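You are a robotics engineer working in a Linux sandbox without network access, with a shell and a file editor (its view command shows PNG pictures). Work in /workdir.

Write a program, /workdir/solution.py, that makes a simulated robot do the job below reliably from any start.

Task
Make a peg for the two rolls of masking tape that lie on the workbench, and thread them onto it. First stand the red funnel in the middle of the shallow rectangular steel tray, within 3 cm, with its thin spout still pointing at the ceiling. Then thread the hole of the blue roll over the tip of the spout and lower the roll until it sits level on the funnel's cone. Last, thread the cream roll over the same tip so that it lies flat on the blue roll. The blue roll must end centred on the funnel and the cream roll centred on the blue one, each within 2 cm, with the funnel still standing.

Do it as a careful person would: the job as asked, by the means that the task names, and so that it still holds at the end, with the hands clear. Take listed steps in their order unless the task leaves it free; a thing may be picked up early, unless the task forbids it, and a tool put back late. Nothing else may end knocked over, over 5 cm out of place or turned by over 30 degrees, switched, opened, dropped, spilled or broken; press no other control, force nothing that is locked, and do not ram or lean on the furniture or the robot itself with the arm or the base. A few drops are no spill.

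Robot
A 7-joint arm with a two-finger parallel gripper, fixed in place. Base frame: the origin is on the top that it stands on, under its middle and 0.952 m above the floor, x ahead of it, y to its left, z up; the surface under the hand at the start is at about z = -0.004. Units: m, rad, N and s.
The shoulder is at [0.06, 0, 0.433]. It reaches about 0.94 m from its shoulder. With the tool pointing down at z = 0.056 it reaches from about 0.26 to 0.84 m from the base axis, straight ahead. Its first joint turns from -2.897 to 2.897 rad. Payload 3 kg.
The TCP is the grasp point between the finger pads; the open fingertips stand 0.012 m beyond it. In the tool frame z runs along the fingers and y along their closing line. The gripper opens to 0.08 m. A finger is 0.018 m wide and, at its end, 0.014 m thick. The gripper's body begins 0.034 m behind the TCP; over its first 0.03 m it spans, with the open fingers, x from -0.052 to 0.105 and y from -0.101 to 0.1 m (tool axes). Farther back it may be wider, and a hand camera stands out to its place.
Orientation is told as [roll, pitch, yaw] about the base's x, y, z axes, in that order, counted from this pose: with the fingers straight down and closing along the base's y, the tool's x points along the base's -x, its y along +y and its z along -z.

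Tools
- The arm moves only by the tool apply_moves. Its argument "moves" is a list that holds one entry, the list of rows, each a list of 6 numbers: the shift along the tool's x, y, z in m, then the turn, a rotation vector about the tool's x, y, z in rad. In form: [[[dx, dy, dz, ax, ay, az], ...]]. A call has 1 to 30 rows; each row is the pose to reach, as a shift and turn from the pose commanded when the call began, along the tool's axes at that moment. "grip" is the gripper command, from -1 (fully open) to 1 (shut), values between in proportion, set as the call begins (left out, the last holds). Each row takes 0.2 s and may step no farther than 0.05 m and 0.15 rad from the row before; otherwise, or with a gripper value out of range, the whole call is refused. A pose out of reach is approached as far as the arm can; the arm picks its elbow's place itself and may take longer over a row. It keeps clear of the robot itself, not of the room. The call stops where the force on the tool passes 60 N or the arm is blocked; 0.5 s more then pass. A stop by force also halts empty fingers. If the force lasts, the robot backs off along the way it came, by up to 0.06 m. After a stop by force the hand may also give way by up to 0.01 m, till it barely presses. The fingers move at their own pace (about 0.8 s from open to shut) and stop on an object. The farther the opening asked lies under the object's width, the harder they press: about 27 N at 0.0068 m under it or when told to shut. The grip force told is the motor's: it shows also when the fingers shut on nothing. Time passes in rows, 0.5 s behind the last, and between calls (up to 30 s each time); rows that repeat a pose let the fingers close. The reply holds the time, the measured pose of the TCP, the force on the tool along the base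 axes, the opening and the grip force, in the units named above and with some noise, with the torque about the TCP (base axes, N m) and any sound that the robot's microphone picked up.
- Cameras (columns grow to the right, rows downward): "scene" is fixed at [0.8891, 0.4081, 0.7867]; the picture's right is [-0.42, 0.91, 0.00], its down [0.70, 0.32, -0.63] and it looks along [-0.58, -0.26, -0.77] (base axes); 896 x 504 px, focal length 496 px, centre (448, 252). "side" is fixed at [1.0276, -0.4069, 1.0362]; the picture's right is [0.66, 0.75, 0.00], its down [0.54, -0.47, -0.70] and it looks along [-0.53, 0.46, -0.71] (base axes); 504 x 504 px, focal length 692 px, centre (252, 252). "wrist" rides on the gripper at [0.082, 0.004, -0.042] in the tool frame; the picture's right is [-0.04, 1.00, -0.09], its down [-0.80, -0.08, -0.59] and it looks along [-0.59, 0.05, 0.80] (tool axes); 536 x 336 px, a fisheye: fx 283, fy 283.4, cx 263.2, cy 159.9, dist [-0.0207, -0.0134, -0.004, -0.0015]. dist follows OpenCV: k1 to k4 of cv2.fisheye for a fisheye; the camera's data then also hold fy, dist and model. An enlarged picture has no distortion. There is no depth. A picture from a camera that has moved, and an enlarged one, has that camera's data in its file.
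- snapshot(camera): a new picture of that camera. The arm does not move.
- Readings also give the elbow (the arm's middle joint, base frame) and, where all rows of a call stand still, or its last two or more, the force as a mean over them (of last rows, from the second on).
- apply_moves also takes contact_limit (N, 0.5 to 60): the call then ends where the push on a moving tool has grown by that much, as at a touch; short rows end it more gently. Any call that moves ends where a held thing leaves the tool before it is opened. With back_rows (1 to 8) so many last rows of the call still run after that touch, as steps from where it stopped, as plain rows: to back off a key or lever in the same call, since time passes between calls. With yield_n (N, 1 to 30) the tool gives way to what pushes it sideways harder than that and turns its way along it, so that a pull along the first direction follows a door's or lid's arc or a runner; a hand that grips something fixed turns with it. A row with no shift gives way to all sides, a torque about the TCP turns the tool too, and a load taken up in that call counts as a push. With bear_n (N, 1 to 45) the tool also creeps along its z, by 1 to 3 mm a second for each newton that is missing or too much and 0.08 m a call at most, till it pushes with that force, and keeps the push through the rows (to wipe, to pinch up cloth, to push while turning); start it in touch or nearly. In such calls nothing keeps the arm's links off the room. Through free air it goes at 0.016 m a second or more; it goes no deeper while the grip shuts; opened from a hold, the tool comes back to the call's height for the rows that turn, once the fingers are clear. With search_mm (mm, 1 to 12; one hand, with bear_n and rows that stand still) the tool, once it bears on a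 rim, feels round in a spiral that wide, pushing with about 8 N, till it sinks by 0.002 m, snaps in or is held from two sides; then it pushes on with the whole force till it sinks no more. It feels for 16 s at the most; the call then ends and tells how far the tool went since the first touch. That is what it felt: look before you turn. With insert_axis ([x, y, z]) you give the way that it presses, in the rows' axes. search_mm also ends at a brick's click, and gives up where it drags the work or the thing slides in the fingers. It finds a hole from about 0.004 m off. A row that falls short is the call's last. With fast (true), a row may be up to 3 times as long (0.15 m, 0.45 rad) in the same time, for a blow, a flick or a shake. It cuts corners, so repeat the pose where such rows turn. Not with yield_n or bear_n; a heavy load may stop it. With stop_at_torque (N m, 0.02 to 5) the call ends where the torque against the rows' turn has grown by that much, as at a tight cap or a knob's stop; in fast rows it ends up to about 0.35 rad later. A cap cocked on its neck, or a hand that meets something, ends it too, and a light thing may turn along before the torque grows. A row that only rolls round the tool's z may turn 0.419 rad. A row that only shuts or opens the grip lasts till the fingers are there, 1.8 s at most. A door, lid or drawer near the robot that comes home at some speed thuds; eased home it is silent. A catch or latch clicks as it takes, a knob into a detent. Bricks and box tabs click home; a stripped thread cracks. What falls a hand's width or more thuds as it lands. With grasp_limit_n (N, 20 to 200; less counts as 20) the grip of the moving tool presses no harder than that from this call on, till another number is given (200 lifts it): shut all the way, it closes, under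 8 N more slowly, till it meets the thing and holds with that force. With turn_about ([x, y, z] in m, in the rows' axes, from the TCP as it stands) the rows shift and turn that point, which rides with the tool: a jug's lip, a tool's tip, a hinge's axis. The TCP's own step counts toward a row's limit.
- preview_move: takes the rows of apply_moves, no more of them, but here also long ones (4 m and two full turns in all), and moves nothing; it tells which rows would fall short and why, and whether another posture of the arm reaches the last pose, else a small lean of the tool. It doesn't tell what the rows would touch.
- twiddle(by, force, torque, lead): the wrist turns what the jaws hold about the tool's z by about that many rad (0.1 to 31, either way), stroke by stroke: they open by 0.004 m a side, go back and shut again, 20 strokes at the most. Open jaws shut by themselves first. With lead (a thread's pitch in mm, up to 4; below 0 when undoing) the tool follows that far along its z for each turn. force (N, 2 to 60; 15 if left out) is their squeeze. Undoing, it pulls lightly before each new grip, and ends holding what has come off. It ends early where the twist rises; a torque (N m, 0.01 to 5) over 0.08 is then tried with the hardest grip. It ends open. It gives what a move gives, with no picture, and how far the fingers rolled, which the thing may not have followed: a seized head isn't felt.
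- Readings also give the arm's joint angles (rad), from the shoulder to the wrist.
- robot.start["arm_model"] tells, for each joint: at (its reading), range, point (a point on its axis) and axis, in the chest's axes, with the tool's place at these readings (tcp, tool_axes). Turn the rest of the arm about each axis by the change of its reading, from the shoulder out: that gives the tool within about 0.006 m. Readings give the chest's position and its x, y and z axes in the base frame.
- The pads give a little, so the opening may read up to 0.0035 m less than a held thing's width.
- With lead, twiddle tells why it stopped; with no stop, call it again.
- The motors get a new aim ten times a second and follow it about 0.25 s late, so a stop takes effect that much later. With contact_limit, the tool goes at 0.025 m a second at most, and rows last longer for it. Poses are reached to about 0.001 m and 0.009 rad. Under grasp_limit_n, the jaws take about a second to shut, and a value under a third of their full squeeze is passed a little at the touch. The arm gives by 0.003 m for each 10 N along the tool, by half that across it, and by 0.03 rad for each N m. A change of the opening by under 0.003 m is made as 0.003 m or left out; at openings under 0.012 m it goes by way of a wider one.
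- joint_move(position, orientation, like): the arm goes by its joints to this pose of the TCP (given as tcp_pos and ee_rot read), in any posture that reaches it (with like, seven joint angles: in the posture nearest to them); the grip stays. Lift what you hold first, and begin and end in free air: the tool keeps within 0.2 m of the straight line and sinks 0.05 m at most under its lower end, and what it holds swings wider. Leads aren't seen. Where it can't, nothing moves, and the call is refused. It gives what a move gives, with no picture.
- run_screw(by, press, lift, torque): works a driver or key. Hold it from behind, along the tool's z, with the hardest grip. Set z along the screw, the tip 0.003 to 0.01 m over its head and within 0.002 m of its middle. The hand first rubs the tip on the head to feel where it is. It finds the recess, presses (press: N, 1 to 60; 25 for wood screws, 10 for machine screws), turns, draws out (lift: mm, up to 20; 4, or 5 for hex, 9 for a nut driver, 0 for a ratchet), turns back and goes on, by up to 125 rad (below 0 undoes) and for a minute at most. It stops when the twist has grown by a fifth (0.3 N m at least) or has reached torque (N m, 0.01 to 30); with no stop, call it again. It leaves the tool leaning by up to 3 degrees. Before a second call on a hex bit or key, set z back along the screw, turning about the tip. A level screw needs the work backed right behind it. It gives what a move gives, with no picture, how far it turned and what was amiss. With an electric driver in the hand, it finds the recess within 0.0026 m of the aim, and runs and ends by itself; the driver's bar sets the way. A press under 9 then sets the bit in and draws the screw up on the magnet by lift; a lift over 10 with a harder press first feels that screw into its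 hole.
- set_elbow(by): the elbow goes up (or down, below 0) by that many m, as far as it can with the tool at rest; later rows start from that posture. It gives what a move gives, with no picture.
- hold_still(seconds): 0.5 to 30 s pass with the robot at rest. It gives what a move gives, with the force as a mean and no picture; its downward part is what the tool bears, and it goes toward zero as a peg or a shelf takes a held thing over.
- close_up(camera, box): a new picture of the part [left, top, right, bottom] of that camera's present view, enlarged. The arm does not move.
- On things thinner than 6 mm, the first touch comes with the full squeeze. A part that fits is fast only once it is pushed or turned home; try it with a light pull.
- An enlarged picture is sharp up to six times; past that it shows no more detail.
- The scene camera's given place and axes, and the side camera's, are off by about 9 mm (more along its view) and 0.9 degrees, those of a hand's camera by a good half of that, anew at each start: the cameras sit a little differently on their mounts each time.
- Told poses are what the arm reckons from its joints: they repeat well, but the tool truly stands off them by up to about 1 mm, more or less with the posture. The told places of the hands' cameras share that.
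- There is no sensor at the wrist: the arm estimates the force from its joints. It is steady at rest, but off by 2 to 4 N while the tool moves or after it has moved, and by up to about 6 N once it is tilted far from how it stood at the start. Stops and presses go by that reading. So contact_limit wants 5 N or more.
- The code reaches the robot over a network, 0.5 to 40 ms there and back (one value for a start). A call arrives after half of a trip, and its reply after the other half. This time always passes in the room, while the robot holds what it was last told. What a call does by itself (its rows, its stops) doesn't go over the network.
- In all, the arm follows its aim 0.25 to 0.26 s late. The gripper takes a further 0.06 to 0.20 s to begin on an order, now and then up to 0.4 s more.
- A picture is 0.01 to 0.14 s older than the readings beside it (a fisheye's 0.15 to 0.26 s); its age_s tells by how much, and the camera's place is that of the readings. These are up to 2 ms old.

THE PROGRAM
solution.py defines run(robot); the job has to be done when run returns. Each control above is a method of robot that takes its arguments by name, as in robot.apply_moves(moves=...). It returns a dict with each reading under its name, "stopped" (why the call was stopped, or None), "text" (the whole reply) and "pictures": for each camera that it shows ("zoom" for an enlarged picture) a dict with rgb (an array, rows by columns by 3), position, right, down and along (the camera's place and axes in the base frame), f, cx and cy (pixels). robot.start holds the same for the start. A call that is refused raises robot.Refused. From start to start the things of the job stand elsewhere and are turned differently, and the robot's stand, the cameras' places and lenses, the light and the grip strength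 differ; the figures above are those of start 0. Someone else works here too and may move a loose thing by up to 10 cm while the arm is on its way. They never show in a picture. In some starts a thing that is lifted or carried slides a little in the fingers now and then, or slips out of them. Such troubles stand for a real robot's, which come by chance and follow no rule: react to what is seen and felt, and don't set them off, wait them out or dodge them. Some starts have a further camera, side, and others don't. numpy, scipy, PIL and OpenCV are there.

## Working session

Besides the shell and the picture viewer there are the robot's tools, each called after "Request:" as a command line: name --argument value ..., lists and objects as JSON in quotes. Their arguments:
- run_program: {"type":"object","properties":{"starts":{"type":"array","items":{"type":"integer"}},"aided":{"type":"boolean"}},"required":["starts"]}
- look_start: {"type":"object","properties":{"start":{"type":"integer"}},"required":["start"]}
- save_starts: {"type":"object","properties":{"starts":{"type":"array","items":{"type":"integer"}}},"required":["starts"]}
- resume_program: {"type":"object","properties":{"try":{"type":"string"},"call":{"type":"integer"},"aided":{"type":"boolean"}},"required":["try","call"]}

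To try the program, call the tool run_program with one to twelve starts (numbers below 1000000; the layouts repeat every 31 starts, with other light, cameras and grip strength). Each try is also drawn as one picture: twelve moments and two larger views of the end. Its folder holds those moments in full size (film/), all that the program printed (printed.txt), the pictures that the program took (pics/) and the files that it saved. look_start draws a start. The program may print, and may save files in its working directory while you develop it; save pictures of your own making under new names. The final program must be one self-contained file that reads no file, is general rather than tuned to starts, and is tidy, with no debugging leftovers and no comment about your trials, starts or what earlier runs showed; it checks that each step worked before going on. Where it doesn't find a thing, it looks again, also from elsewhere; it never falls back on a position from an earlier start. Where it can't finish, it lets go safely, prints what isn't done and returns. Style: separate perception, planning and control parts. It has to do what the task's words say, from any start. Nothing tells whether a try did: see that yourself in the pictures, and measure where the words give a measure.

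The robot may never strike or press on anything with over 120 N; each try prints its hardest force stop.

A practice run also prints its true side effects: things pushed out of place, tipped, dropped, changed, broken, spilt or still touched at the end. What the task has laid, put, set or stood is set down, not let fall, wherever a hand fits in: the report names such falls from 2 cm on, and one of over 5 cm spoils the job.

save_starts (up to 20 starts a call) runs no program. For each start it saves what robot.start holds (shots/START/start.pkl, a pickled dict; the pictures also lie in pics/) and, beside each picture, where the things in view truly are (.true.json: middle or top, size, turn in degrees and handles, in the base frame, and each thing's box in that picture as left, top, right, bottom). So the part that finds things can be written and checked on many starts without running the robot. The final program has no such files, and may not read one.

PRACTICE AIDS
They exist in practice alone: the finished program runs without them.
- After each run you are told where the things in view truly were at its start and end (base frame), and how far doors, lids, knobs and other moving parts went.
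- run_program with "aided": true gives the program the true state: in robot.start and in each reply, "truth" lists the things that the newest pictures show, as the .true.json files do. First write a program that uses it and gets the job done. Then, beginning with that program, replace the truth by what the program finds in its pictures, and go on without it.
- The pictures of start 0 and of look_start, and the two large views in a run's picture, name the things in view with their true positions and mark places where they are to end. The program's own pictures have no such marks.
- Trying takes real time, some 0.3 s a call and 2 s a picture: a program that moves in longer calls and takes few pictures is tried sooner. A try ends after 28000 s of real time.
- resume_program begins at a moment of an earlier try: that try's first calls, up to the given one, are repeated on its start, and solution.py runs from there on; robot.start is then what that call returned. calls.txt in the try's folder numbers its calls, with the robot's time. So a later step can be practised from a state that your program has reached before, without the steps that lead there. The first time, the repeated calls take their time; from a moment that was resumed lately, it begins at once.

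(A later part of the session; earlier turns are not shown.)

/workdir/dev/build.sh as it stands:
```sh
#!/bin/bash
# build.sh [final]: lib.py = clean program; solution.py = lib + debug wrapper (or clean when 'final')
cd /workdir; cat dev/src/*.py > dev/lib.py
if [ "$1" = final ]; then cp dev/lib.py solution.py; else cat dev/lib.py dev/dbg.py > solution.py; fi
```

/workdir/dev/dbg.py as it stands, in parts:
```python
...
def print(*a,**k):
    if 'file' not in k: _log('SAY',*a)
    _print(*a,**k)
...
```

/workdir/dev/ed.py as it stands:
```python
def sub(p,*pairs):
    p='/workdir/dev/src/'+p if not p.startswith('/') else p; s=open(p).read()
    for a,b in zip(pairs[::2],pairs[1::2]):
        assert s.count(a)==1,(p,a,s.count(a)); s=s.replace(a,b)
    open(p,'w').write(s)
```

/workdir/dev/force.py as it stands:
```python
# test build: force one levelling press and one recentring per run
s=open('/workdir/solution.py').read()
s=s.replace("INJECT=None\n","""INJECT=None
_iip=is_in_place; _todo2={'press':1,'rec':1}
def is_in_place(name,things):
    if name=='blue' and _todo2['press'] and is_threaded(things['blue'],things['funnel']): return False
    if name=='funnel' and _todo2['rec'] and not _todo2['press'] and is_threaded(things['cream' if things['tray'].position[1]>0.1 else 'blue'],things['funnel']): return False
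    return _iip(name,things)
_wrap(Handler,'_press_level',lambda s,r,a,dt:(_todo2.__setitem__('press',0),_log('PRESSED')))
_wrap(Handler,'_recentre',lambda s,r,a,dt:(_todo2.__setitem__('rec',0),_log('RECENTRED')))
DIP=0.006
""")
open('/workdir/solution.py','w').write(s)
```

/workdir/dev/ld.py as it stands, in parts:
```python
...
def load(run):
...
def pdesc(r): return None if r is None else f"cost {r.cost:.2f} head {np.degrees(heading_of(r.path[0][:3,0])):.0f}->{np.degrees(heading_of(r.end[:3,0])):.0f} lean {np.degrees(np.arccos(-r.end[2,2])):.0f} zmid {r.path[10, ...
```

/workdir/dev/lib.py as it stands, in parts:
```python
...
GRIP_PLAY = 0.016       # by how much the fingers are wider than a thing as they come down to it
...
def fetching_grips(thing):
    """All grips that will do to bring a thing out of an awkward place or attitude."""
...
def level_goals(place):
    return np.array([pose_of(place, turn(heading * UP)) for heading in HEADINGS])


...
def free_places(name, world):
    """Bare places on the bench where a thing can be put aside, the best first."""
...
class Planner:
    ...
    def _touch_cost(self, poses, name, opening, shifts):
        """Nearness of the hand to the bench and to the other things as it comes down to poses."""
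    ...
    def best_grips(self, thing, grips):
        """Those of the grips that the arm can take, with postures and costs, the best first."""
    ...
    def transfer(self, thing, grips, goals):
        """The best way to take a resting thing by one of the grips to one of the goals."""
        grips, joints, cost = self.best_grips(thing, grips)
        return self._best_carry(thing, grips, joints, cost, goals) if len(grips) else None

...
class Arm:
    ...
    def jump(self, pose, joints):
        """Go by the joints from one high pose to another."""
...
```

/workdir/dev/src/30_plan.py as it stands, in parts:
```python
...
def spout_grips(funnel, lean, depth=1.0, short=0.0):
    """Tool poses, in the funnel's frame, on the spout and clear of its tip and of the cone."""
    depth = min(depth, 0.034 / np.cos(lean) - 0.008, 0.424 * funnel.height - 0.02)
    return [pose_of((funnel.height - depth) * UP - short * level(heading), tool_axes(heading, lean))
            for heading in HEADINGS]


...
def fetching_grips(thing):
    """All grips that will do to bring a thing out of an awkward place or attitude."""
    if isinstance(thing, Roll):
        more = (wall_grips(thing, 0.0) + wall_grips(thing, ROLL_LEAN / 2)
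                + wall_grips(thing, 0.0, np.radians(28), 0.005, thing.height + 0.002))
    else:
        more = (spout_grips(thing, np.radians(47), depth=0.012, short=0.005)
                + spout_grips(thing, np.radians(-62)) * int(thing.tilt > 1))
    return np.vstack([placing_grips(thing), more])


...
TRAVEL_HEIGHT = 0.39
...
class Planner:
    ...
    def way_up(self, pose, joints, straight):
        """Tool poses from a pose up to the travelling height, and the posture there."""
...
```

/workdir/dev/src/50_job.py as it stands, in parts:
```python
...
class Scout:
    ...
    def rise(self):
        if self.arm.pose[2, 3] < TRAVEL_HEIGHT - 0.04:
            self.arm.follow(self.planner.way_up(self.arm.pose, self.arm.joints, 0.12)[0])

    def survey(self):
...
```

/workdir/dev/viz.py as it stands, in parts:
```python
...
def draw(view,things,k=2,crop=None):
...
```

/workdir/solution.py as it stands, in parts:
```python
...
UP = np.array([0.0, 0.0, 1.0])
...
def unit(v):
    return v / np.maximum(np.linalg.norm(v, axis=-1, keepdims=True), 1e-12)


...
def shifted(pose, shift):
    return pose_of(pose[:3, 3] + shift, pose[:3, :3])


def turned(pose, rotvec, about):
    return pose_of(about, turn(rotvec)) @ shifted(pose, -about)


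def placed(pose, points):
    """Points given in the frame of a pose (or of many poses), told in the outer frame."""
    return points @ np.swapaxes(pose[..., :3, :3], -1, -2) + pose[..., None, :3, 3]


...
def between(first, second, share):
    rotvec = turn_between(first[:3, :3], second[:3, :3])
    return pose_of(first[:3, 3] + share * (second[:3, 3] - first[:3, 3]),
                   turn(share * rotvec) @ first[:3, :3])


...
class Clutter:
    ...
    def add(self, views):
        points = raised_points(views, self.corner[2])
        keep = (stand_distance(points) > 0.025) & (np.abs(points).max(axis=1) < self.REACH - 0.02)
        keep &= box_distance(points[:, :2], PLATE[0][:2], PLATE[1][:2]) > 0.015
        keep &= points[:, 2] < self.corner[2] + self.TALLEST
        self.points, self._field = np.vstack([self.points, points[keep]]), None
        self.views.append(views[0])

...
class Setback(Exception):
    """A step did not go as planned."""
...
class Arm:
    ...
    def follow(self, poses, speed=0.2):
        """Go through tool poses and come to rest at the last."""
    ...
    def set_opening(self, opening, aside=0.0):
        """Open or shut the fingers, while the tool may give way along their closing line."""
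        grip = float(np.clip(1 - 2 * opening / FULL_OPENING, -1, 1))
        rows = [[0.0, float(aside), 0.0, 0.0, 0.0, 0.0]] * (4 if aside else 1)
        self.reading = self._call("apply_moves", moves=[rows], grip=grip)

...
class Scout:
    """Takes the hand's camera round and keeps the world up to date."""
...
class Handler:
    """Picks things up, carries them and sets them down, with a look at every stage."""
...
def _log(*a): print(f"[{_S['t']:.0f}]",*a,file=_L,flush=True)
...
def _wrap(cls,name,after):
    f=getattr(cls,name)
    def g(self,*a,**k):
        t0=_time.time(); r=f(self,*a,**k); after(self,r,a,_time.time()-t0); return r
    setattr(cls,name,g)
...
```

Request:
run_program --starts '[16,17,44,46,50,38]' --aided true

```text
start 16: the program ran to its end; ended at 432 s after 333 calls; force stops 0; side effects: masking tape tipped; picture: runs/020_start16/film.png
truly, at the start (base frame, m): funnel middle [0.807, 0.083, 0.051], turned 103.0 degrees; drip tray top [0.556, 0.014, -0.004], turned 14.0 degrees; masking tape middle [0.31, 0.135, 0.004], turned -157.0 degrees; masking tape middle [0.27, -0.025, 0.004], turned -24.0 degrees; steel drip tray middle [0.556, 0.014, 0.001], turned 14.0 degrees
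truly, at the end (base frame, m): funnel middle [0.553, 0.016, 0.055], turned 153.0 degrees; drip tray top [0.555, 0.013, -0.004], turned 15.0 degrees; masking tape middle [0.562, 0.012, 0.038], turned -177.0 degrees; masking tape middle [0.563, 0.013, 0.062], turned -91.0 degrees; steel drip tray middle [0.555, 0.013, 0.001], turned 15.0 degrees
truly, parts that move: vice jaw slides from 0 (shut) to 75 (open) mm: 0 at the start, 0 to 0 on the way, 0 at the end; vice screw bar turns from 0 (shut) to 200 (open) degrees: 0 at the start, 0 to 0 on the way, 0 at the end; oil can trigger turns from 0 (shut) to 12 (open) degrees: -0 at the start, -0 to -0 on the way, -0 at the end; pump outlet turns from 0 (shut) to 4 (open) degrees: -0 at the start, -0 to -0 on the way, -0 at the end
funnel: it is no longer where it was
cream: injected drop
Done: both rolls are on the funnel.

start 17: the program ran to its end; ended at 393 s after 309 calls; force stops 0; side effects: none; picture: runs/020_start17/film.png
truly, at the start (base frame, m): funnel middle [0.368, -0.69, 0.059], turned -17.0 degrees; drip tray top [0.134, -0.533, 0.0], turned -43.0 degrees; masking tape middle [0.013, -0.328, 0.009], turned 139.0 degrees; masking tape middle [-0.082, -0.196, 0.009], turned 20.0 degrees; steel drip tray middle [0.134, -0.533, 0.005], turned -43.0 degrees
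truly, at the end (base frame, m): funnel middle [0.137, -0.536, 0.063], turned -36.0 degrees; drip tray top [0.134, -0.533, 0.0], turned -43.0 degrees; masking tape middle [0.129, -0.531, 0.045], turned 144.0 degrees; masking tape middle [0.129, -0.532, 0.07], turned -6.0 degrees; steel drip tray middle [0.134, -0.533, 0.005], turned -43.0 degrees
truly, parts that move: bench scale tare button slides from 0 (shut) to 2 (open) mm: -0 at the start, -0 to -0 on the way, -0 at the end
funnel: it is no longer where it was
cream: injected drop
Done: both rolls are on the funnel.

start 44: the program ran to its end; ended at 371 s after 279 calls; force stops 0; side effects: masking tape was dropped, not set down; picture: runs/020_start44/film.png
truly, at the start (base frame, m): funnel middle [0.595, 0.486, 0.066], turned 69.0 degrees; drip tray top [0.524, 0.111, 0.004], turned 136.0 degrees; masking tape middle [0.273, 0.043, 0.013], turned -151.0 degrees; masking tape middle [0.283, -0.209, 0.013], turned 65.0 degrees
truly, at the end (base frame, m): funnel middle [0.523, 0.114, 0.071], turned 119.0 degrees; drip tray top [0.524, 0.111, 0.004], turned 136.0 degrees; masking tape middle [0.528, 0.104, 0.052], turned -151.0 degrees; masking tape middle [0.528, 0.101, 0.079], turned 70.0 degrees; steel drip tray middle [0.524, 0.111, 0.009], turned 136.0 degrees
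truly, parts that move: bench scale tare button slides from 0 (shut) to 2 (open) mm: -0 at the start, -0 to -0 on the way, -0 at the end
cream: injected drop
Done: both rolls are on the funnel.

start 46: the program ran to its end; ended at 354 s after 279 calls; force stops 0; side effects: none; picture: runs/020_start46/film.png
truly, at the start (base frame, m): funnel middle [0.425, -0.757, 0.062], turned 33.0 degrees; drip tray top [0.203, -0.568, 0.001], turned -172.0 degrees; masking tape middle [0.031, -0.222, 0.01], turned 124.0 degrees; masking tape middle [-0.161, -0.298, 0.01], turned -144.0 degrees; oil can trigger middle [0.513, -0.2, 0.051], turned to -0.0 degrees (shut 0.0, open 12.0); pump outlet middle [0.545, -0.194, 0.032], turned to -0.0 degrees (shut 0.0, open 4.0); black pump head middle [0.478, -0.207, 0.023], turned 59.0 degrees; yellow oil can middle [0.446, -0.211, 0.028], turned 59.0 degrees; oily rag middle [0.501, -0.274, -0.001], its own corners [[0.307, -0.267, -0.002], [0.504, -0.513, -0.002], [0.693, -0.179, -0.002], [0.423, -0.064, -0.002]], 100% lying open; red screwdriver middle [0.481, -0.287, 0.003], turned 119.0 degrees; jointing paste tube middle [0.453, -0.34, 0.011], turned -67.0 degrees; cotton bud middle [0.472, -0.127, 0.001], turned -51.0 degrees; yellow spout middle [0.381, -0.248, 0.003], turned -84.0 degrees; thinnest hex key middle [0.598, -0.295, 0.0], turned 36.0 degrees; metal bottle cap middle [0.353, -0.149, 0.005], turned -48.0 degrees; steel vee block middle [0.697, -0.228, 0.012], turned -82.0 degrees
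truly, at the end (base frame, m): funnel middle [0.209, -0.569, 0.066], turned 4.0 degrees; drip tray top [0.203, -0.568, 0.001], turned -172.0 degrees; masking tape middle [0.199, -0.57, 0.048], turned 124.0 degrees; masking tape middle [0.199, -0.571, 0.074], turned -152.0 degrees; steel drip tray middle [0.203, -0.568, 0.006], turned -172.0 degrees
truly, parts that move: oil can trigger turns from 0 (shut) to 12 (open) degrees: -0 at the start, -0 to -0 on the way, -0 at the end; pump outlet turns from 0 (shut) to 4 (open) degrees: -0 at the start, -0 to -0 on the way, -0 at the end; bench scale tare button slides from 0 (shut) to 2 (open) mm: -0 at the start, -0 to -0 on the way, -0 at the end
cream: injected drop
Done: both rolls are on the funnel.

start 50: the program ran to its end; ended at 355 s after 277 calls; force stops 0; side effects: none; picture: runs/020_start50/film.png
truly, at the start (base frame, m): funnel middle [0.859, 0.126, 0.06], turned 138.0 degrees; drip tray top [0.601, 0.042, -0.003], turned 103.0 degrees; masking tape middle [0.229, 0.149, 0.006], turned -42.0 degrees; masking tape middle [0.34, -0.033, 0.006], turned 38.0 degrees; steel drip tray middle [0.601, 0.042, 0.002], turned 103.0 degrees; lid middle [0.724, 0.285, 0.231], turned 80.0 degrees; deionised water bottle middle [0.724, 0.285, 0.115], turned 80.0 degrees; jointing paste tube middle [0.414, 0.426, 0.007], turned -13.0 degrees
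truly, at the end (base frame, m): funnel middle [0.597, 0.048, 0.064], turned 109.0 degrees; drip tray top [0.601, 0.042, -0.003], turned 103.0 degrees; masking tape middle [0.6, 0.038, 0.045], turned -71.0 degrees; masking tape middle [0.598, 0.036, 0.072], turned 12.0 degrees; steel drip tray middle [0.601, 0.042, 0.002], turned 103.0 degrees
truly, parts that move: vice jaw slides from 0 (shut) to 86 (open) mm: 0 at the start, 0 to 0 on the way, 0 at the end
cream: injected drop
Done: both rolls are on the funnel.

start 38: the program ran to its end; ended at 339 s after 274 calls; force stops 0; side effects: masking tape was dropped, not set down; picture: runs/020_start38/film.png
truly, at the start (base frame, m): funnel middle [0.072, -0.836, 0.049], turned -159.0 degrees; drip tray top [0.041, -0.511, -0.006], turned 34.0 degrees; masking tape middle [0.101, -0.21, 0.002], turned -28.0 degrees; masking tape middle [-0.059, -0.206, 0.002], turned -119.0 degrees; steel drip tray middle [0.041, -0.511, -0.001], turned 34.0 degrees; jointing paste tube middle [0.324, -0.426, 0.003], turned -108.0 degrees; cross-head screwdriver middle [0.318, -0.67, 0.001], turned 27.0 degrees; red screwdriver middle [0.374, -0.407, -0.003], turned 79.0 degrees; yellow spout middle [0.33, -0.322, -0.004], turned -125.0 degrees; crumpled tissue middle [0.409, -0.556, -0.002], its own corners [[0.383, -0.53, -0.008], [0.387, -0.564, -0.007], [0.43, -0.598, -0.008], [0.417, -0.528, -0.007]], 91% lying open; yellow oil can middle [0.396, -0.336, 0.019], turned 21.0 degrees; oily rag middle [0.395, -0.41, -0.007], its own corners [[0.27, -0.291, -0.009], [0.255, -0.572, -0.009], [0.58, -0.461, -0.009], [0.468, -0.224, -0.008]], 100% lying open; measuring beaker middle [0.243, -0.805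, 0.013], turned -154.0 degrees; thickest hex key middle [0.413, -0.556, -0.006], turned 2.0 degrees
truly, at the end (base frame, m): funnel middle [0.043, -0.521, 0.053], turned -127.0 degrees; drip tray top [0.039, -0.514, -0.006], turned 34.0 degrees; masking tape middle [0.048, -0.513, 0.036], turned 23.0 degrees; masking tape middle [0.044, -0.505, 0.06], turned -104.0 degrees; steel drip tray middle [0.039, -0.514, -0.001], turned 34.0 degrees
truly, parts that move: vice jaw slides from 0 (shut) to 75 (open) mm: 0 at the start, 0 to 0 on the way, 0 at the end; vice screw bar turns from 0 (shut) to 200 (open) degrees: 0 at the start, 0 to 0 on the way, 0 at the end; oil can trigger turns from 0 (shut) to 12 (open) degrees: -0 at the start, -0 to -0 on the way, -0 at the end
cream: injected drop
Done: both rolls are on the funnel.
```

```bash
cd /workdir; for s in 44 38 16 17 46 50; do echo == $s; grep -v "'grip': -" runs/020_start$s/log.txt | grep -A60 INJECT | grep -E "INJECT|cream|grip': 0" | cut -c1-125 | head -$([ $s -gt 30 -a $s -lt 45 ] && echo 16 || echo 5); done
```

```text
== 44
[256] INJECT cream 0.032
[257]   #200 apply_moves {'grip': 0.41} [0.522, 0.0363, 0.1939] F [1.6, -1.1, 1.5] w 0.0235 0.1  [] 
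[258] SAY cream: injected drop
[260]   #202 apply_moves {'grip': 0.29} [0.5235, 0.0313, 0.1939] F [2.1, -0.5, 1.1] w 0.029 0.0  [] 
[275] find_anyhow v46 q0.97 1.6s cream [515.7  85.6  66.6] tilt 3.3 ERR [ 0.  -0.1  2. ] tilt 4 
[287]   #219 apply_moves {'grip': 0.21} [0.5207, 0.1042, 0.2365] F [0.3, -0.9, 0.0] w 0.0317 0.1  [] 
[318] find_anyhow v50 q0.96 0.1s cream [521.2  87.   66.8] tilt 2.8 ERR [0.4 0.3 2.2] tilt 3 
[318] plan cream 0.3s cost 0.14 head 120->135 lean 50 zmax 0.19 zmid 0.19 q [-0.1  0.7  0.   2.2  0.8  1.1  0.3]
[328] follow_resting v51 q0.99 0.0s cream [522.4  86.6  66.3] tilt 2.8 ERR [ 1.6 -0.   1.7] tilt 3 
[329]   #248 apply_moves {'grip': 0.11} [0.4806, 0.0562, 0.2143] F [4.2, -0.1, 0.2] w 0.0358 0.1  [] 
[332] follow_resting v52 q1.00 0.0s cream [522.6  86.6  66. ] tilt 2.8 ERR [ 1.8 -0.   1.4] tilt 3 
[340] follow_held v53 q1.00 0.0s cream [525.1  85.5 168.6] tilt 3.8 ERR [ 1.3 -0.4  1. ] tilt 4 
[340] plan cream 0.1s cost 0.01 head 121->134 lean 49 zmax 0.19 zmid 0.19 q [ 0.   0.4 -0.1  2.2  0.8  1.3  0.3]
[343] follow_held v54 q0.97 0.0s cream [528.6 103.7 170.5] tilt 0.1 ERR [ 1.6 -0.3  1. ] tilt 0 
[348] follow_held v55 q1.00 0.0s cream [529.6 102.7 101.5] tilt 0.2 ERR [1.6 0.6 1. ] tilt 0 
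[355]   #267 apply_moves {'grip': 0.29} [0.4912, 0.0628, 0.0884] F [4.0, 0.2, 0.6] w 0.0288 0.1  [] 
== 38
[272] INJECT cream 0.003
[273]   #224 apply_moves {'grip': 0.46} [0.0041, -0.5196, 0.1678] F [0.0, -0.9, 0.7] w 0.0217 0.1  [] 
[274] SAY cream: injected drop
[275]   #226 apply_moves {'grip': 0.36} [-0.0009, -0.521, 0.1678] F [0.6, -1.7, 0.9] w 0.026 0.2  [] 
[290] find_anyhow v50 q0.96 1.7s cream [  37.2 -507.5   48.6] tilt 0.9 ERR [0.  0.5 0.2] tilt 1 
[290] plan cream 0.2s cost 0.39 head 61->75 lean 50 zmax 0.17 zmid 0.17 q [-1.7  1.  -0.1  1.6  0.3  1.5  0.1]
[298] follow_resting v51 q0.97 0.0s cream [  37.7 -508.2   48.2] tilt 0.9 ERR [ 0.5 -0.3 -0.1] tilt 1 
[299]   #243 apply_moves {'grip': 0.18} [-0.0035, -0.489, 0.1967] F [3.2, -0.7, 2.1] w 0.0329 0.1  [] 
[302] follow_resting v52 q0.97 0.0s cream [  37.5 -508.4   48.1] tilt 0.9 ERR [ 0.4 -0.5 -0.2] tilt 1 
[309] follow_held v53 q1.00 0.0s cream [  38.1 -508.6  141.8] tilt 1.5 ERR [ 0.8 -0.7  0.5] tilt 1 
[309] plan cream 0.1s cost 0.25 head 60->74 lean 50 zmax 0.17 zmid 0.17 q [-1.7  0.8 -0.1  1.7  0.3  1.6  0.1]
[312] follow_held v54 q0.98 0.0s cream [  46.8 -505.1  144.9] tilt 2.1 ERR [ 0.4 -0.2  0.6] tilt 3 
[317] follow_held v55 q0.99 0.0s cream [  47.1 -504.8   82. ] tilt 0.5 ERR [ 1.   0.2 -0.3] tilt 1 
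[324]   #262 apply_moves {'grip': 0.36} [-0.0004, -0.4949, 0.0717] F [2.6, -1.1, 0.9] w 0.0255 0.1  [] 
[339] find_anyhow v57 q0.96 0.1s cream [  44.4 -504.    48.3] tilt 0.2 ERR [ 0.4  1.  -0.1] tilt 1 
[339] END cream [  44.4 -504.    48.3] tilt 0.2 ERR [ 0.4  1.  -0.1] tilt 1
== 16
[321] INJECT cream 0.047
[322]   #255 apply_moves {'grip': 0.41} [0.4992, -0.0297, 0.1681] F [-2.3, -1.2, 0.4] w 0.0237 0.1  [] 
[323] SAY cream: injected drop
[324]   #257 apply_moves {'grip': 0.35} [0.4968, -0.034, 0.1683] F [-2.1, -1.3, -0.8] w 0.026 0.0  [] 
[339] find_anyhow v56 q0.91 0.2s cream [442.7 -21.    4.8] tilt 12.5 ERR [-0.7  0.3  0.3] tilt 167 
== 17
[322] INJECT cream 0.117
[323]   #258 apply_moves {'grip': 0.38} [0.0178, -0.437, 0.1453] F [1.4, -1.5, -1.6] w 0.0248 0.0  ['heard: thud'] 
[324] SAY cream: injected drop
[326]   #260 apply_moves {'grip': 0.33} [0.0124, -0.4371, 0.1452] F [2.0, -0.8, -1.3] w 0.0271 0.0  [] 
[341] find_anyhow v56 q0.93 0.2s cream [  52.5 -431.4    8.6] tilt 12.0 ERR [0.6 0.4 0.8] tilt 12 
== 46
[281] INJECT cream 0.14
[282]   #226 apply_moves {'grip': 0.36} [0.1126, -0.526, 0.1022] F [-1.8, 1.1, 0.9] w 0.0256 0.1  [] 
[283] SAY cream: injected drop
[285]   #228 apply_moves {'grip': 0.31} [0.1155, -0.5302, 0.1024] F [-1.1, 1.8, 1.1] w 0.0281 0.1  [] 
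[300] find_anyhow v50 q0.96 0.2s cream [  82.3 -483.9    8.6] tilt 10.9 ERR [0.  0.3 0.4] tilt 11 
== 50
[286] INJECT cream 0.13
[287]   #227 apply_moves {'grip': 0.37} [0.4424, -0.0322, 0.1328] F [-1.6, 1.6, -2.0] w 0.0251 0.0  [] 
[288] SAY cream: injected drop
[289]   #229 apply_moves {'grip': 0.29} [0.4393, -0.0362, 0.1325] F [0.2, 2.1, -1.8] w 0.0281 0.0  [] 
[304] find_anyhow v50 q0.98 0.3s cream [470.1 -11.2  -5. ] tilt 0.0 ERR [-0.9 -0.2  2.5] tilt 0 
```

```bash
cd /workdir; cat > dev/force2.py <<'E'
# test build: lose things after the survey (odd), drop the funnel tilted (all)
s=open('/workdir/solution.py').read()
s=s.replace("INJECT=None\n","""INJECT=None
def _lose(s,r,a,dt):
    w=s.world
    if w.things['tray'].position[1]<0:
        for n in ('cream','tray'): del w.things[n]; w.lost.add(n)
        if w.things['funnel'].position[0]>0.4: Scout._sightings=lambda s,n,c: iter(())
_wrap(Scout,'survey',_lose)
_c0=Handler._carry; _once=[1]
def _c1(s,goals):
    if not _once: return _c0(s,goals)
    _once.pop(); p=s.arm.pose; t=s.world.things['tray']
    if t.position[1]<0:
        e=placed(t.pose,np.array([[0.09,0.05,0]]))[0]; s.arm.follow([shifted(p,(e-p[:3,3])*(1,1,0))],0.1)
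    else:
        q=shifted(p,0.45*(t.position-p[:3,3])*(1,1,0)-0.01*UP); s.arm.follow([q],0.1)
        lean=np.arccos(-q[2,2]); ang=np.radians(95)
        q2=turned(q,ang*np.cross(UP,unit(q[:3,0]*(1,1,0))),q[:3,3])
        try: s.arm.follow([shifted(q,0.02*UP),shifted(between(q,q2,0.5),0.02*UP),q2],0.1)
        except Setback as e: _log('x',e)
    _log('INJECT'); s.arm.set_opening(0.04); s.arm.set_opening(0); raise Setback('injected drop')
Handler._carry=_c1
""")
open('/workdir/solution.py','w').write(s)
E
dev/build.sh; python dev/force2.py
```

```text
(no output)
```

Request:
run_program --starts '[46,48,44,34]' --aided true

```text
start 46: the program ran to its end; ended at 387 s after 318 calls; force stops 0; side effects: none; picture: runs/021_start46/film.png
truly, at the start (base frame, m): funnel middle [0.425, -0.757, 0.062], turned 33.0 degrees; drip tray top [0.203, -0.568, 0.001], turned -172.0 degrees; masking tape middle [0.031, -0.222, 0.01], turned 124.0 degrees; masking tape middle [-0.161, -0.298, 0.01], turned -144.0 degrees; oil can trigger middle [0.513, -0.2, 0.051], turned to -0.0 degrees (shut 0.0, open 12.0); pump outlet middle [0.545, -0.194, 0.032], turned to -0.0 degrees (shut 0.0, open 4.0); black pump head middle [0.478, -0.207, 0.023], turned 59.0 degrees; yellow oil can middle [0.446, -0.211, 0.028], turned 59.0 degrees; oily rag middle [0.501, -0.274, -0.001], its own corners [[0.307, -0.267, -0.002], [0.504, -0.513, -0.002], [0.693, -0.179, -0.002], [0.423, -0.064, -0.002]], 100% lying open; red screwdriver middle [0.481, -0.287, 0.003], turned 119.0 degrees; jointing paste tube middle [0.453, -0.34, 0.011], turned -67.0 degrees; cotton bud middle [0.472, -0.127, 0.001], turned -51.0 degrees; yellow spout middle [0.381, -0.248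, 0.003], turned -84.0 degrees; thinnest hex key middle [0.598, -0.295, 0.0], turned 36.0 degrees; metal bottle cap middle [0.353, -0.149, 0.005], turned -48.0 degrees; steel vee block middle [0.697, -0.228, 0.012], turned -82.0 degrees
truly, at the end (base frame, m): funnel middle [0.203, -0.559, 0.066], turned 16.0 degrees; drip tray top [0.203, -0.568, 0.001], turned -172.0 degrees; masking tape middle [0.193, -0.562, 0.049], turned 129.0 degrees; masking tape middle [0.192, -0.562, 0.075], turned -145.0 degrees; steel drip tray middle [0.203, -0.568, 0.006], turned -172.0 degrees
truly, parts that move: oil can trigger turns from 0 (shut) to 12 (open) degrees: -0 at the start, -0 to -0 on the way, -0 at the end; pump outlet turns from 0 (shut) to 4 (open) degrees: -0 at the start, -0 to -0 on the way, -0 at the end; pump rod slides from 0 (shut) to 3 (open) mm: -0 at the start, -0 to -0 on the way, -0 at the end; bench scale tare button slides from 0 (shut) to 2 (open) mm: -0 at the start, -0 to -0 on the way, -0 at the end
funnel: it is no longer where it was
funnel: injected drop
Done: both rolls are on the funnel.

start 48: the program ran to its end; ended at 367 s after 300 calls; force stops 0; side effects: none; picture: runs/021_start48/film.png
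truly, at the start (base frame, m): funnel middle [0.368, -0.69, 0.059], turned -17.0 degrees; drip tray top [0.134, -0.533, 0.0], turned -43.0 degrees; masking tape middle [0.013, -0.328, 0.009], turned 139.0 degrees; masking tape middle [-0.082, -0.196, 0.009], turned 20.0 degrees; steel drip tray middle [0.134, -0.533, 0.005], turned -43.0 degrees; jointing paste tube middle [0.43, -0.297, 0.009], turned -62.0 degrees; yellow spout middle [0.355, -0.215, 0.002], turned -79.0 degrees
truly, at the end (base frame, m): funnel middle [0.148, -0.55, 0.063], turned -31.0 degrees; drip tray top [0.134, -0.533, 0.0], turned -43.0 degrees; masking tape middle [0.139, -0.545, 0.045], turned 149.0 degrees; masking tape middle [0.138, -0.544, 0.07], turned 12.0 degrees; steel drip tray middle [0.134, -0.533, 0.005], turned -43.0 degrees
truly, parts that move: bench scale tare button slides from 0 (shut) to 2 (open) mm: -0 at the start, -0 to -0 on the way, -0 at the end
funnel: injected drop
cream: stopped in row 6: the held thing left the tool; the commanded pose is now the measured one
Done: both rolls are on the funnel.

start 44: the program ran to its end; ended at 358 s after 325 calls; force stops 0; side effects: funnel tipped; funnel was dropped, not set down; picture: runs/021_start44/film.png
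truly, at the start (base frame, m): funnel middle [0.595, 0.486, 0.066], turned 69.0 degrees; drip tray top [0.524, 0.111, 0.004], turned 136.0 degrees; masking tape middle [0.273, 0.043, 0.013], turned -151.0 degrees; masking tape middle [0.283, -0.209, 0.013], turned 65.0 degrees
truly, at the end (base frame, m): funnel middle [0.646, 0.332, 0.026], turned 98.0 degrees; drip tray top [0.524, 0.111, 0.004], turned 136.0 degrees; masking tape middle [0.273, 0.043, 0.013], turned -151.0 degrees; masking tape middle [0.283, -0.209, 0.013], turned 65.0 degrees; steel drip tray middle [0.524, 0.111, 0.009], turned 136.0 degrees
truly, parts that move: oil can trigger turns from 0 (shut) to 12 (open) degrees: -0 at the start, -0 to -0 on the way, -0 at the end
funnel: injected drop
funnel: there is no clear way to take it
funnel: there is no clear way to take it
funnel: there is no clear way to take it
Stopped: there is no clear way to take it
Not done: standing the funnel in the middle of the tray; seating the blue roll on the funnel; laying the cream roll on the blue one

start 34: the program ran to its end; ended at 113 s after 103 calls; force stops 0; side effects: funnel tipped; funnel was dropped, not set down; picture: runs/021_start34/film.png
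truly, at the start (base frame, m): funnel middle [0.796, 0.418, 0.059], turned 63.0 degrees; drip tray top [0.694, 0.157, -0.004], turned 36.0 degrees; masking tape middle [0.23, -0.155, 0.005], turned -121.0 degrees; masking tape middle [0.339, 0.097, 0.005], turned -67.0 degrees; green bottle cap middle [0.518, -0.005, 0.169], turned -138.0 degrees; machine oil bottle middle [0.518, -0.005, 0.083], turned -138.0 degrees; jointing paste tube middle [0.328, 0.409, 0.006], turned 21.0 degrees; yellow spout middle [0.231, 0.339, -0.002], turned 3.0 degrees; yellow oil can middle [0.195, 0.408, 0.025], turned 143.0 degrees; red screwdriver middle [0.275, 0.44, -0.001], turned -153.0 degrees; steel drip tray middle [0.694, 0.157, 0.002], turned 36.0 degrees; oily rag middle [0.262, 0.462, -0.006], its own corners [[0.246, 0.262, -0.007], [0.509, 0.454, -0.007], [0.173, 0.663, -0.007], [0.043, 0.391, -0.007]], 100% lying open; oil can trigger middle [0.187, 0.478, 0.048], turned to -0.0 degrees (shut 0.0, open 12.0); black pump head middle [0.193, 0.441, 0.019], turned 143.0 degrees
truly, at the end (base frame, m): funnel middle [0.678, 0.226, 0.028], turned -12.0 degrees; drip tray top [0.694, 0.157, -0.004], turned 35.0 degrees; masking tape middle [0.23, -0.155, 0.005], turned -121.0 degrees; masking tape middle [0.339, 0.097, 0.005], turned -67.0 degrees; steel drip tray middle [0.694, 0.157, 0.002], turned 35.0 degrees; green bottle cap middle [0.518, -0.005, 0.169], turned -138.0 degrees; measuring beaker middle [0.69, 0.58, 0.017], turned -8.0 degrees; cross-head screwdriver middle [0.539, 0.579, 0.004], turned 103.0 degrees; machine oil bottle middle [0.518, -0.005, 0.083], turned -138.0 degrees
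truly, parts that move: oil can trigger turns from 0 (shut) to 12 (open) degrees: -0 at the start, -0 to -0 on the way, -0 at the end
funnel: injected drop
Stopped: the arm fell short
Not done: standing the funnel in the middle of the tray; seating the blue roll on the funnel; laying the cream roll on the blue one
```

```bash
cd /workdir; for s in 44 34; do echo == $s; grep -v "'grip': -" runs/021_start$s/log.txt | grep -B1 -A12 INJECT | cut -c1-135; done; cat > /tmp/a.py <<'E'
import sys; sys.path.insert(0,'dev')
from ld import *; from viz import draw
d,V,w,P=load('021_start44')
t=w.things['funnel']; print(t.position,t.axis)
G=fetching_grips(t); poses=t.pose@G
tc=P._touch_cost(poses,'funnel',t.grip_width+GRIP_PLAY,np.outer((0,0.03,0.06,0.1,0.14),UP)); print(tc.reshape(-1,24).min(1))
g,j,c=P.best_grips(t,G); print(len(g),c[:5], [ (t.pose@x)[:3,3] for x in g[:2]])
print((t.pose@G[-1])[:3,3],w.bench)
for pl in itertools.islice(free_places('funnel',w),4): print(pl,pdesc(P.transfer(t,G,level_goals(pl))))
cv2.imwrite('/tmp/a.png',np.hstack([draw(v,[t],3,crop=(t.position,420)) for v in V[26:28]]))
E
python /tmp/a.py
```

```text
== 44
[118] x the arm fell short
[118] INJECT
[119]   #102 apply_moves {'grip': 0.0} [0.558, 0.3096, 0.1562] F [3.1, 0.3, 1.3] w 0.0398 0.1  ['heard: thud'] 
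[120]   #103 apply_moves {'grip': 1.0} [0.558, 0.3095, 0.1562] F [3.2, 0.4, 1.4] w 0.0 42.2  [] 
[120] SAY funnel: injected drop
[137] find_anyhow v27 q0.93 1.6s funnel [586.8 338.4  61.6] tilt 112.9 ERR [-0.3 -0.2  2.6] tilt 113 dyaw -2 
[148] follow_resting v29 q0.84 0.0s tray [523.1 110.4   1.3] tilt 0.0 ERR [-0.9 -0.6  1.6] tilt 0 
[148] find_anyhow v29 q0.84 0.1s tray [523.1 110.4   1.3] tilt 0.0 ERR [-0.9 -0.6  1.6] tilt 0 
[148] plan funnel 0.1s None
[148] plan funnel 0.1s None
[148] plan funnel 0.1s None
[148] plan funnel 0.1s None
[148] plan funnel 0.1s None
[148] SAY funnel: there is no clear way to take it
== 34
[107] x the arm fell short
[107] INJECT
[108]   #98 apply_moves {'grip': 0.0} [0.7457, 0.2946, 0.1586] F [1.8, 0.0, 0.6] w 0.0402 0.1  [] 
[109]   #99 apply_moves {'grip': 1.0} [0.7457, 0.2947, 0.1586] F [2.0, 0.0, 0.7] w 0.0 29.7  [] 
[109] SAY funnel: injected drop
[113]   #102 apply_moves {} [0.7439, 0.2935, 0.3026] F [0.3, 0.1, -0.1] w 0.0451 0.1  [] t: 113.2
tcp_pos: [0.7439, 0.2935, 0.3026]
ee_rot: [-0.005, -0.277, -3.053]
wrist_force: [0.3, 0.1, -0.1]
moment: [-0.11, -0.06, -0.06]
grip_width: 0.0451
grasp_force: 0.1
joint angles: [0.335, 1.216,
[113] SAY Stopped: the arm fell short
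[0.587 0.339 0.061] [ 0.89  -0.225 -0.397]
[960.989 997.979 745.34  511.402 868.578   0.   ]
0 [] []
[0.674 0.317 0.022] 0.0012842083971860965
```

View /tmp/a.png

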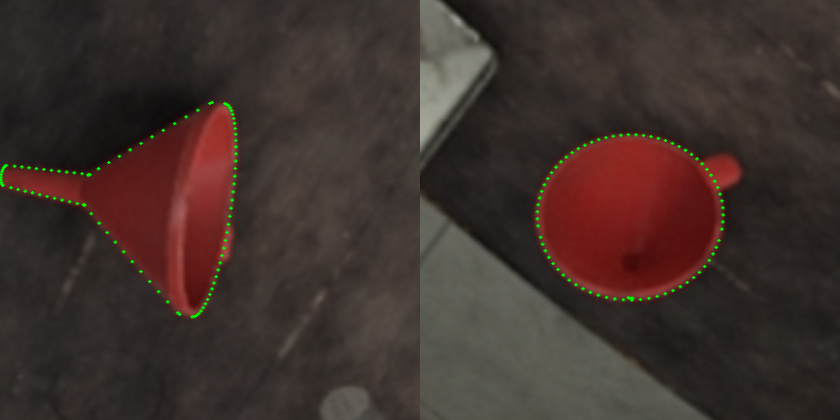

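```bash
cd /workdir && python - <<'E'
import sys; sys.path.insert(0,'dev')
from ed import sub
sub('30_plan.py','''    else:
        more = (spout_grips(thing, np.radians(47), depth=0.012, short=0.005)
                + spout_grips(thing, np.radians(-62)) * int(thing.tilt > 1))
''','''    elif thing.tilt < 1:
        more = spout_grips(thing, np.radians(47), depth=0.012, short=0.005)
    else:
        more = np.vstack([spout_grips(thing, lean) for lean in np.radians([-62, 82, 92])])
''')
sub('50_job.py','''        if self.arm.pose[2, 3] < TRAVEL_HEIGHT - 0.04:
            self.arm.follow(self.planner.way_up(self.arm.pose, self.arm.joints, 0.12)[0])
''','''        if self.arm.pose[2, 3] > TRAVEL_HEIGHT - 0.04:
            return
        way, joints = self.planner.way_up(self.arm.pose, self.arm.joints, 0.12)
        try:
            self.arm.follow(way)
        except Setback:
            if self.arm.reading["stopped"]:
                raise
            self.arm.jump(way[-1], joints)      # a joint has come to its end
''')
E
dev/build.sh; python /tmp/a.py; python dev/force2.py
```

```text
[0.587 0.339 0.061] [ 0.89  -0.225 -0.397]
[  960.989   997.979   745.34    511.402     0.      110.208 19681.858]
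0 [] []
[ 1.58   0.087 -0.383] 0.0012842083971860965
```

Request:
run_program --starts '[44,34]' --aided true

```text
start 44: the program ran to its end; ended at 300 s after 233 calls; force stops 0; side effects: none; picture: runs/022_start44/film.png
truly, at the start (base frame, m): funnel middle [0.595, 0.486, 0.066], turned 69.0 degrees; drip tray top [0.524, 0.111, 0.004], turned 136.0 degrees; masking tape middle [0.273, 0.043, 0.013], turned -151.0 degrees; masking tape middle [0.283, -0.209, 0.013], turned 65.0 degrees
truly, at the end (base frame, m): funnel middle [0.515, 0.112, 0.071], turned 122.0 degrees; drip tray top [0.524, 0.111, 0.004], turned 136.0 degrees; masking tape middle [0.521, 0.103, 0.052], turned -148.0 degrees; masking tape middle [0.518, 0.103, 0.079], turned 62.0 degrees; steel drip tray middle [0.524, 0.111, 0.009], turned 136.0 degrees
funnel: stopped in row 11: the held thing left the tool; the commanded pose is now the measured one
Done: both rolls are on the funnel.

start 34: the program ran to its end; ended at 332 s after 253 calls; force stops 0; side effects: none; picture: runs/022_start34/film.png
truly, at the start (base frame, m): funnel middle [0.796, 0.418, 0.059], turned 63.0 degrees; drip tray top [0.694, 0.157, -0.004], turned 36.0 degrees; masking tape middle [0.23, -0.155, 0.005], turned -121.0 degrees; masking tape middle [0.339, 0.097, 0.005], turned -67.0 degrees; green bottle cap middle [0.518, -0.005, 0.169], turned -138.0 degrees; machine oil bottle middle [0.518, -0.005, 0.083], turned -138.0 degrees; jointing paste tube middle [0.328, 0.409, 0.006], turned 21.0 degrees; yellow spout middle [0.231, 0.339, -0.002], turned 3.0 degrees; yellow oil can middle [0.195, 0.408, 0.025], turned 143.0 degrees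; red screwdriver middle [0.275, 0.44, -0.001], turned -153.0 degrees; steel drip tray middle [0.694, 0.157, 0.002], turned 36.0 degrees; oily rag middle [0.262, 0.462, -0.006], its own corners [[0.246, 0.262, -0.007], [0.509, 0.454, -0.007], [0.173, 0.663, -0.007], [0.043, 0.391, -0.007]], 100% lying open; oil can trigger middle [0.187, 0.478, 0.048], turned to -0.0 degrees (shut 0.0, open 12.0); black pump head middle [0.193, 0.441, 0.019], turned 143.0 degrees
truly, at the end (base frame, m): funnel middle [0.702, 0.153, 0.064], turned -133.0 degrees; drip tray top [0.694, 0.157, -0.004], turned 35.0 degrees; masking tape middle [0.709, 0.16, 0.044], turned -43.0 degrees; masking tape middle [0.708, 0.16, 0.071], turned -51.0 degrees; green bottle cap middle [0.518, -0.005, 0.169], turned -138.0 degrees; steel drip tray middle [0.694, 0.157, 0.002], turned 35.0 degrees
truly, parts that move: oil can trigger turns from 0 (shut) to 12 (open) degrees: -0 at the start, -0 to -0 on the way, -0 at the end; bench scale tare button slides from 0 (shut) to 2 (open) mm: -0 at the start, -0 to -0 on the way, -0 at the end
funnel: injected drop
cream: stopped in row 5: the held thing left the tool; the commanded pose is now the measured one
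Done: both rolls are on the funnel.
```

```bash
cd /workdir && cat dev/build.sh && wc -l dev/src/*
```

```text
#!/bin/bash
# build.sh [final]: lib.py = clean program; solution.py = lib + debug wrapper (or clean when 'final')
cd /workdir; cat dev/src/*.py > dev/lib.py
if [ "$1" = final ]; then cp dev/lib.py solution.py; else cat dev/lib.py dev/dbg.py > solution.py; fi
   14 dev/src/00_head.py
  147 dev/src/10_geometry.py
   96 dev/src/20_views.py
  185 dev/src/21_things.py
  125 dev/src/22_spot.py
  182 dev/src/23_fit.py
  105 dev/src/24_clutter.py
  202 dev/src/25_world.py
  428 dev/src/30_plan.py
  104 dev/src/40_control.py
  343 dev/src/50_job.py
 1931 total
```

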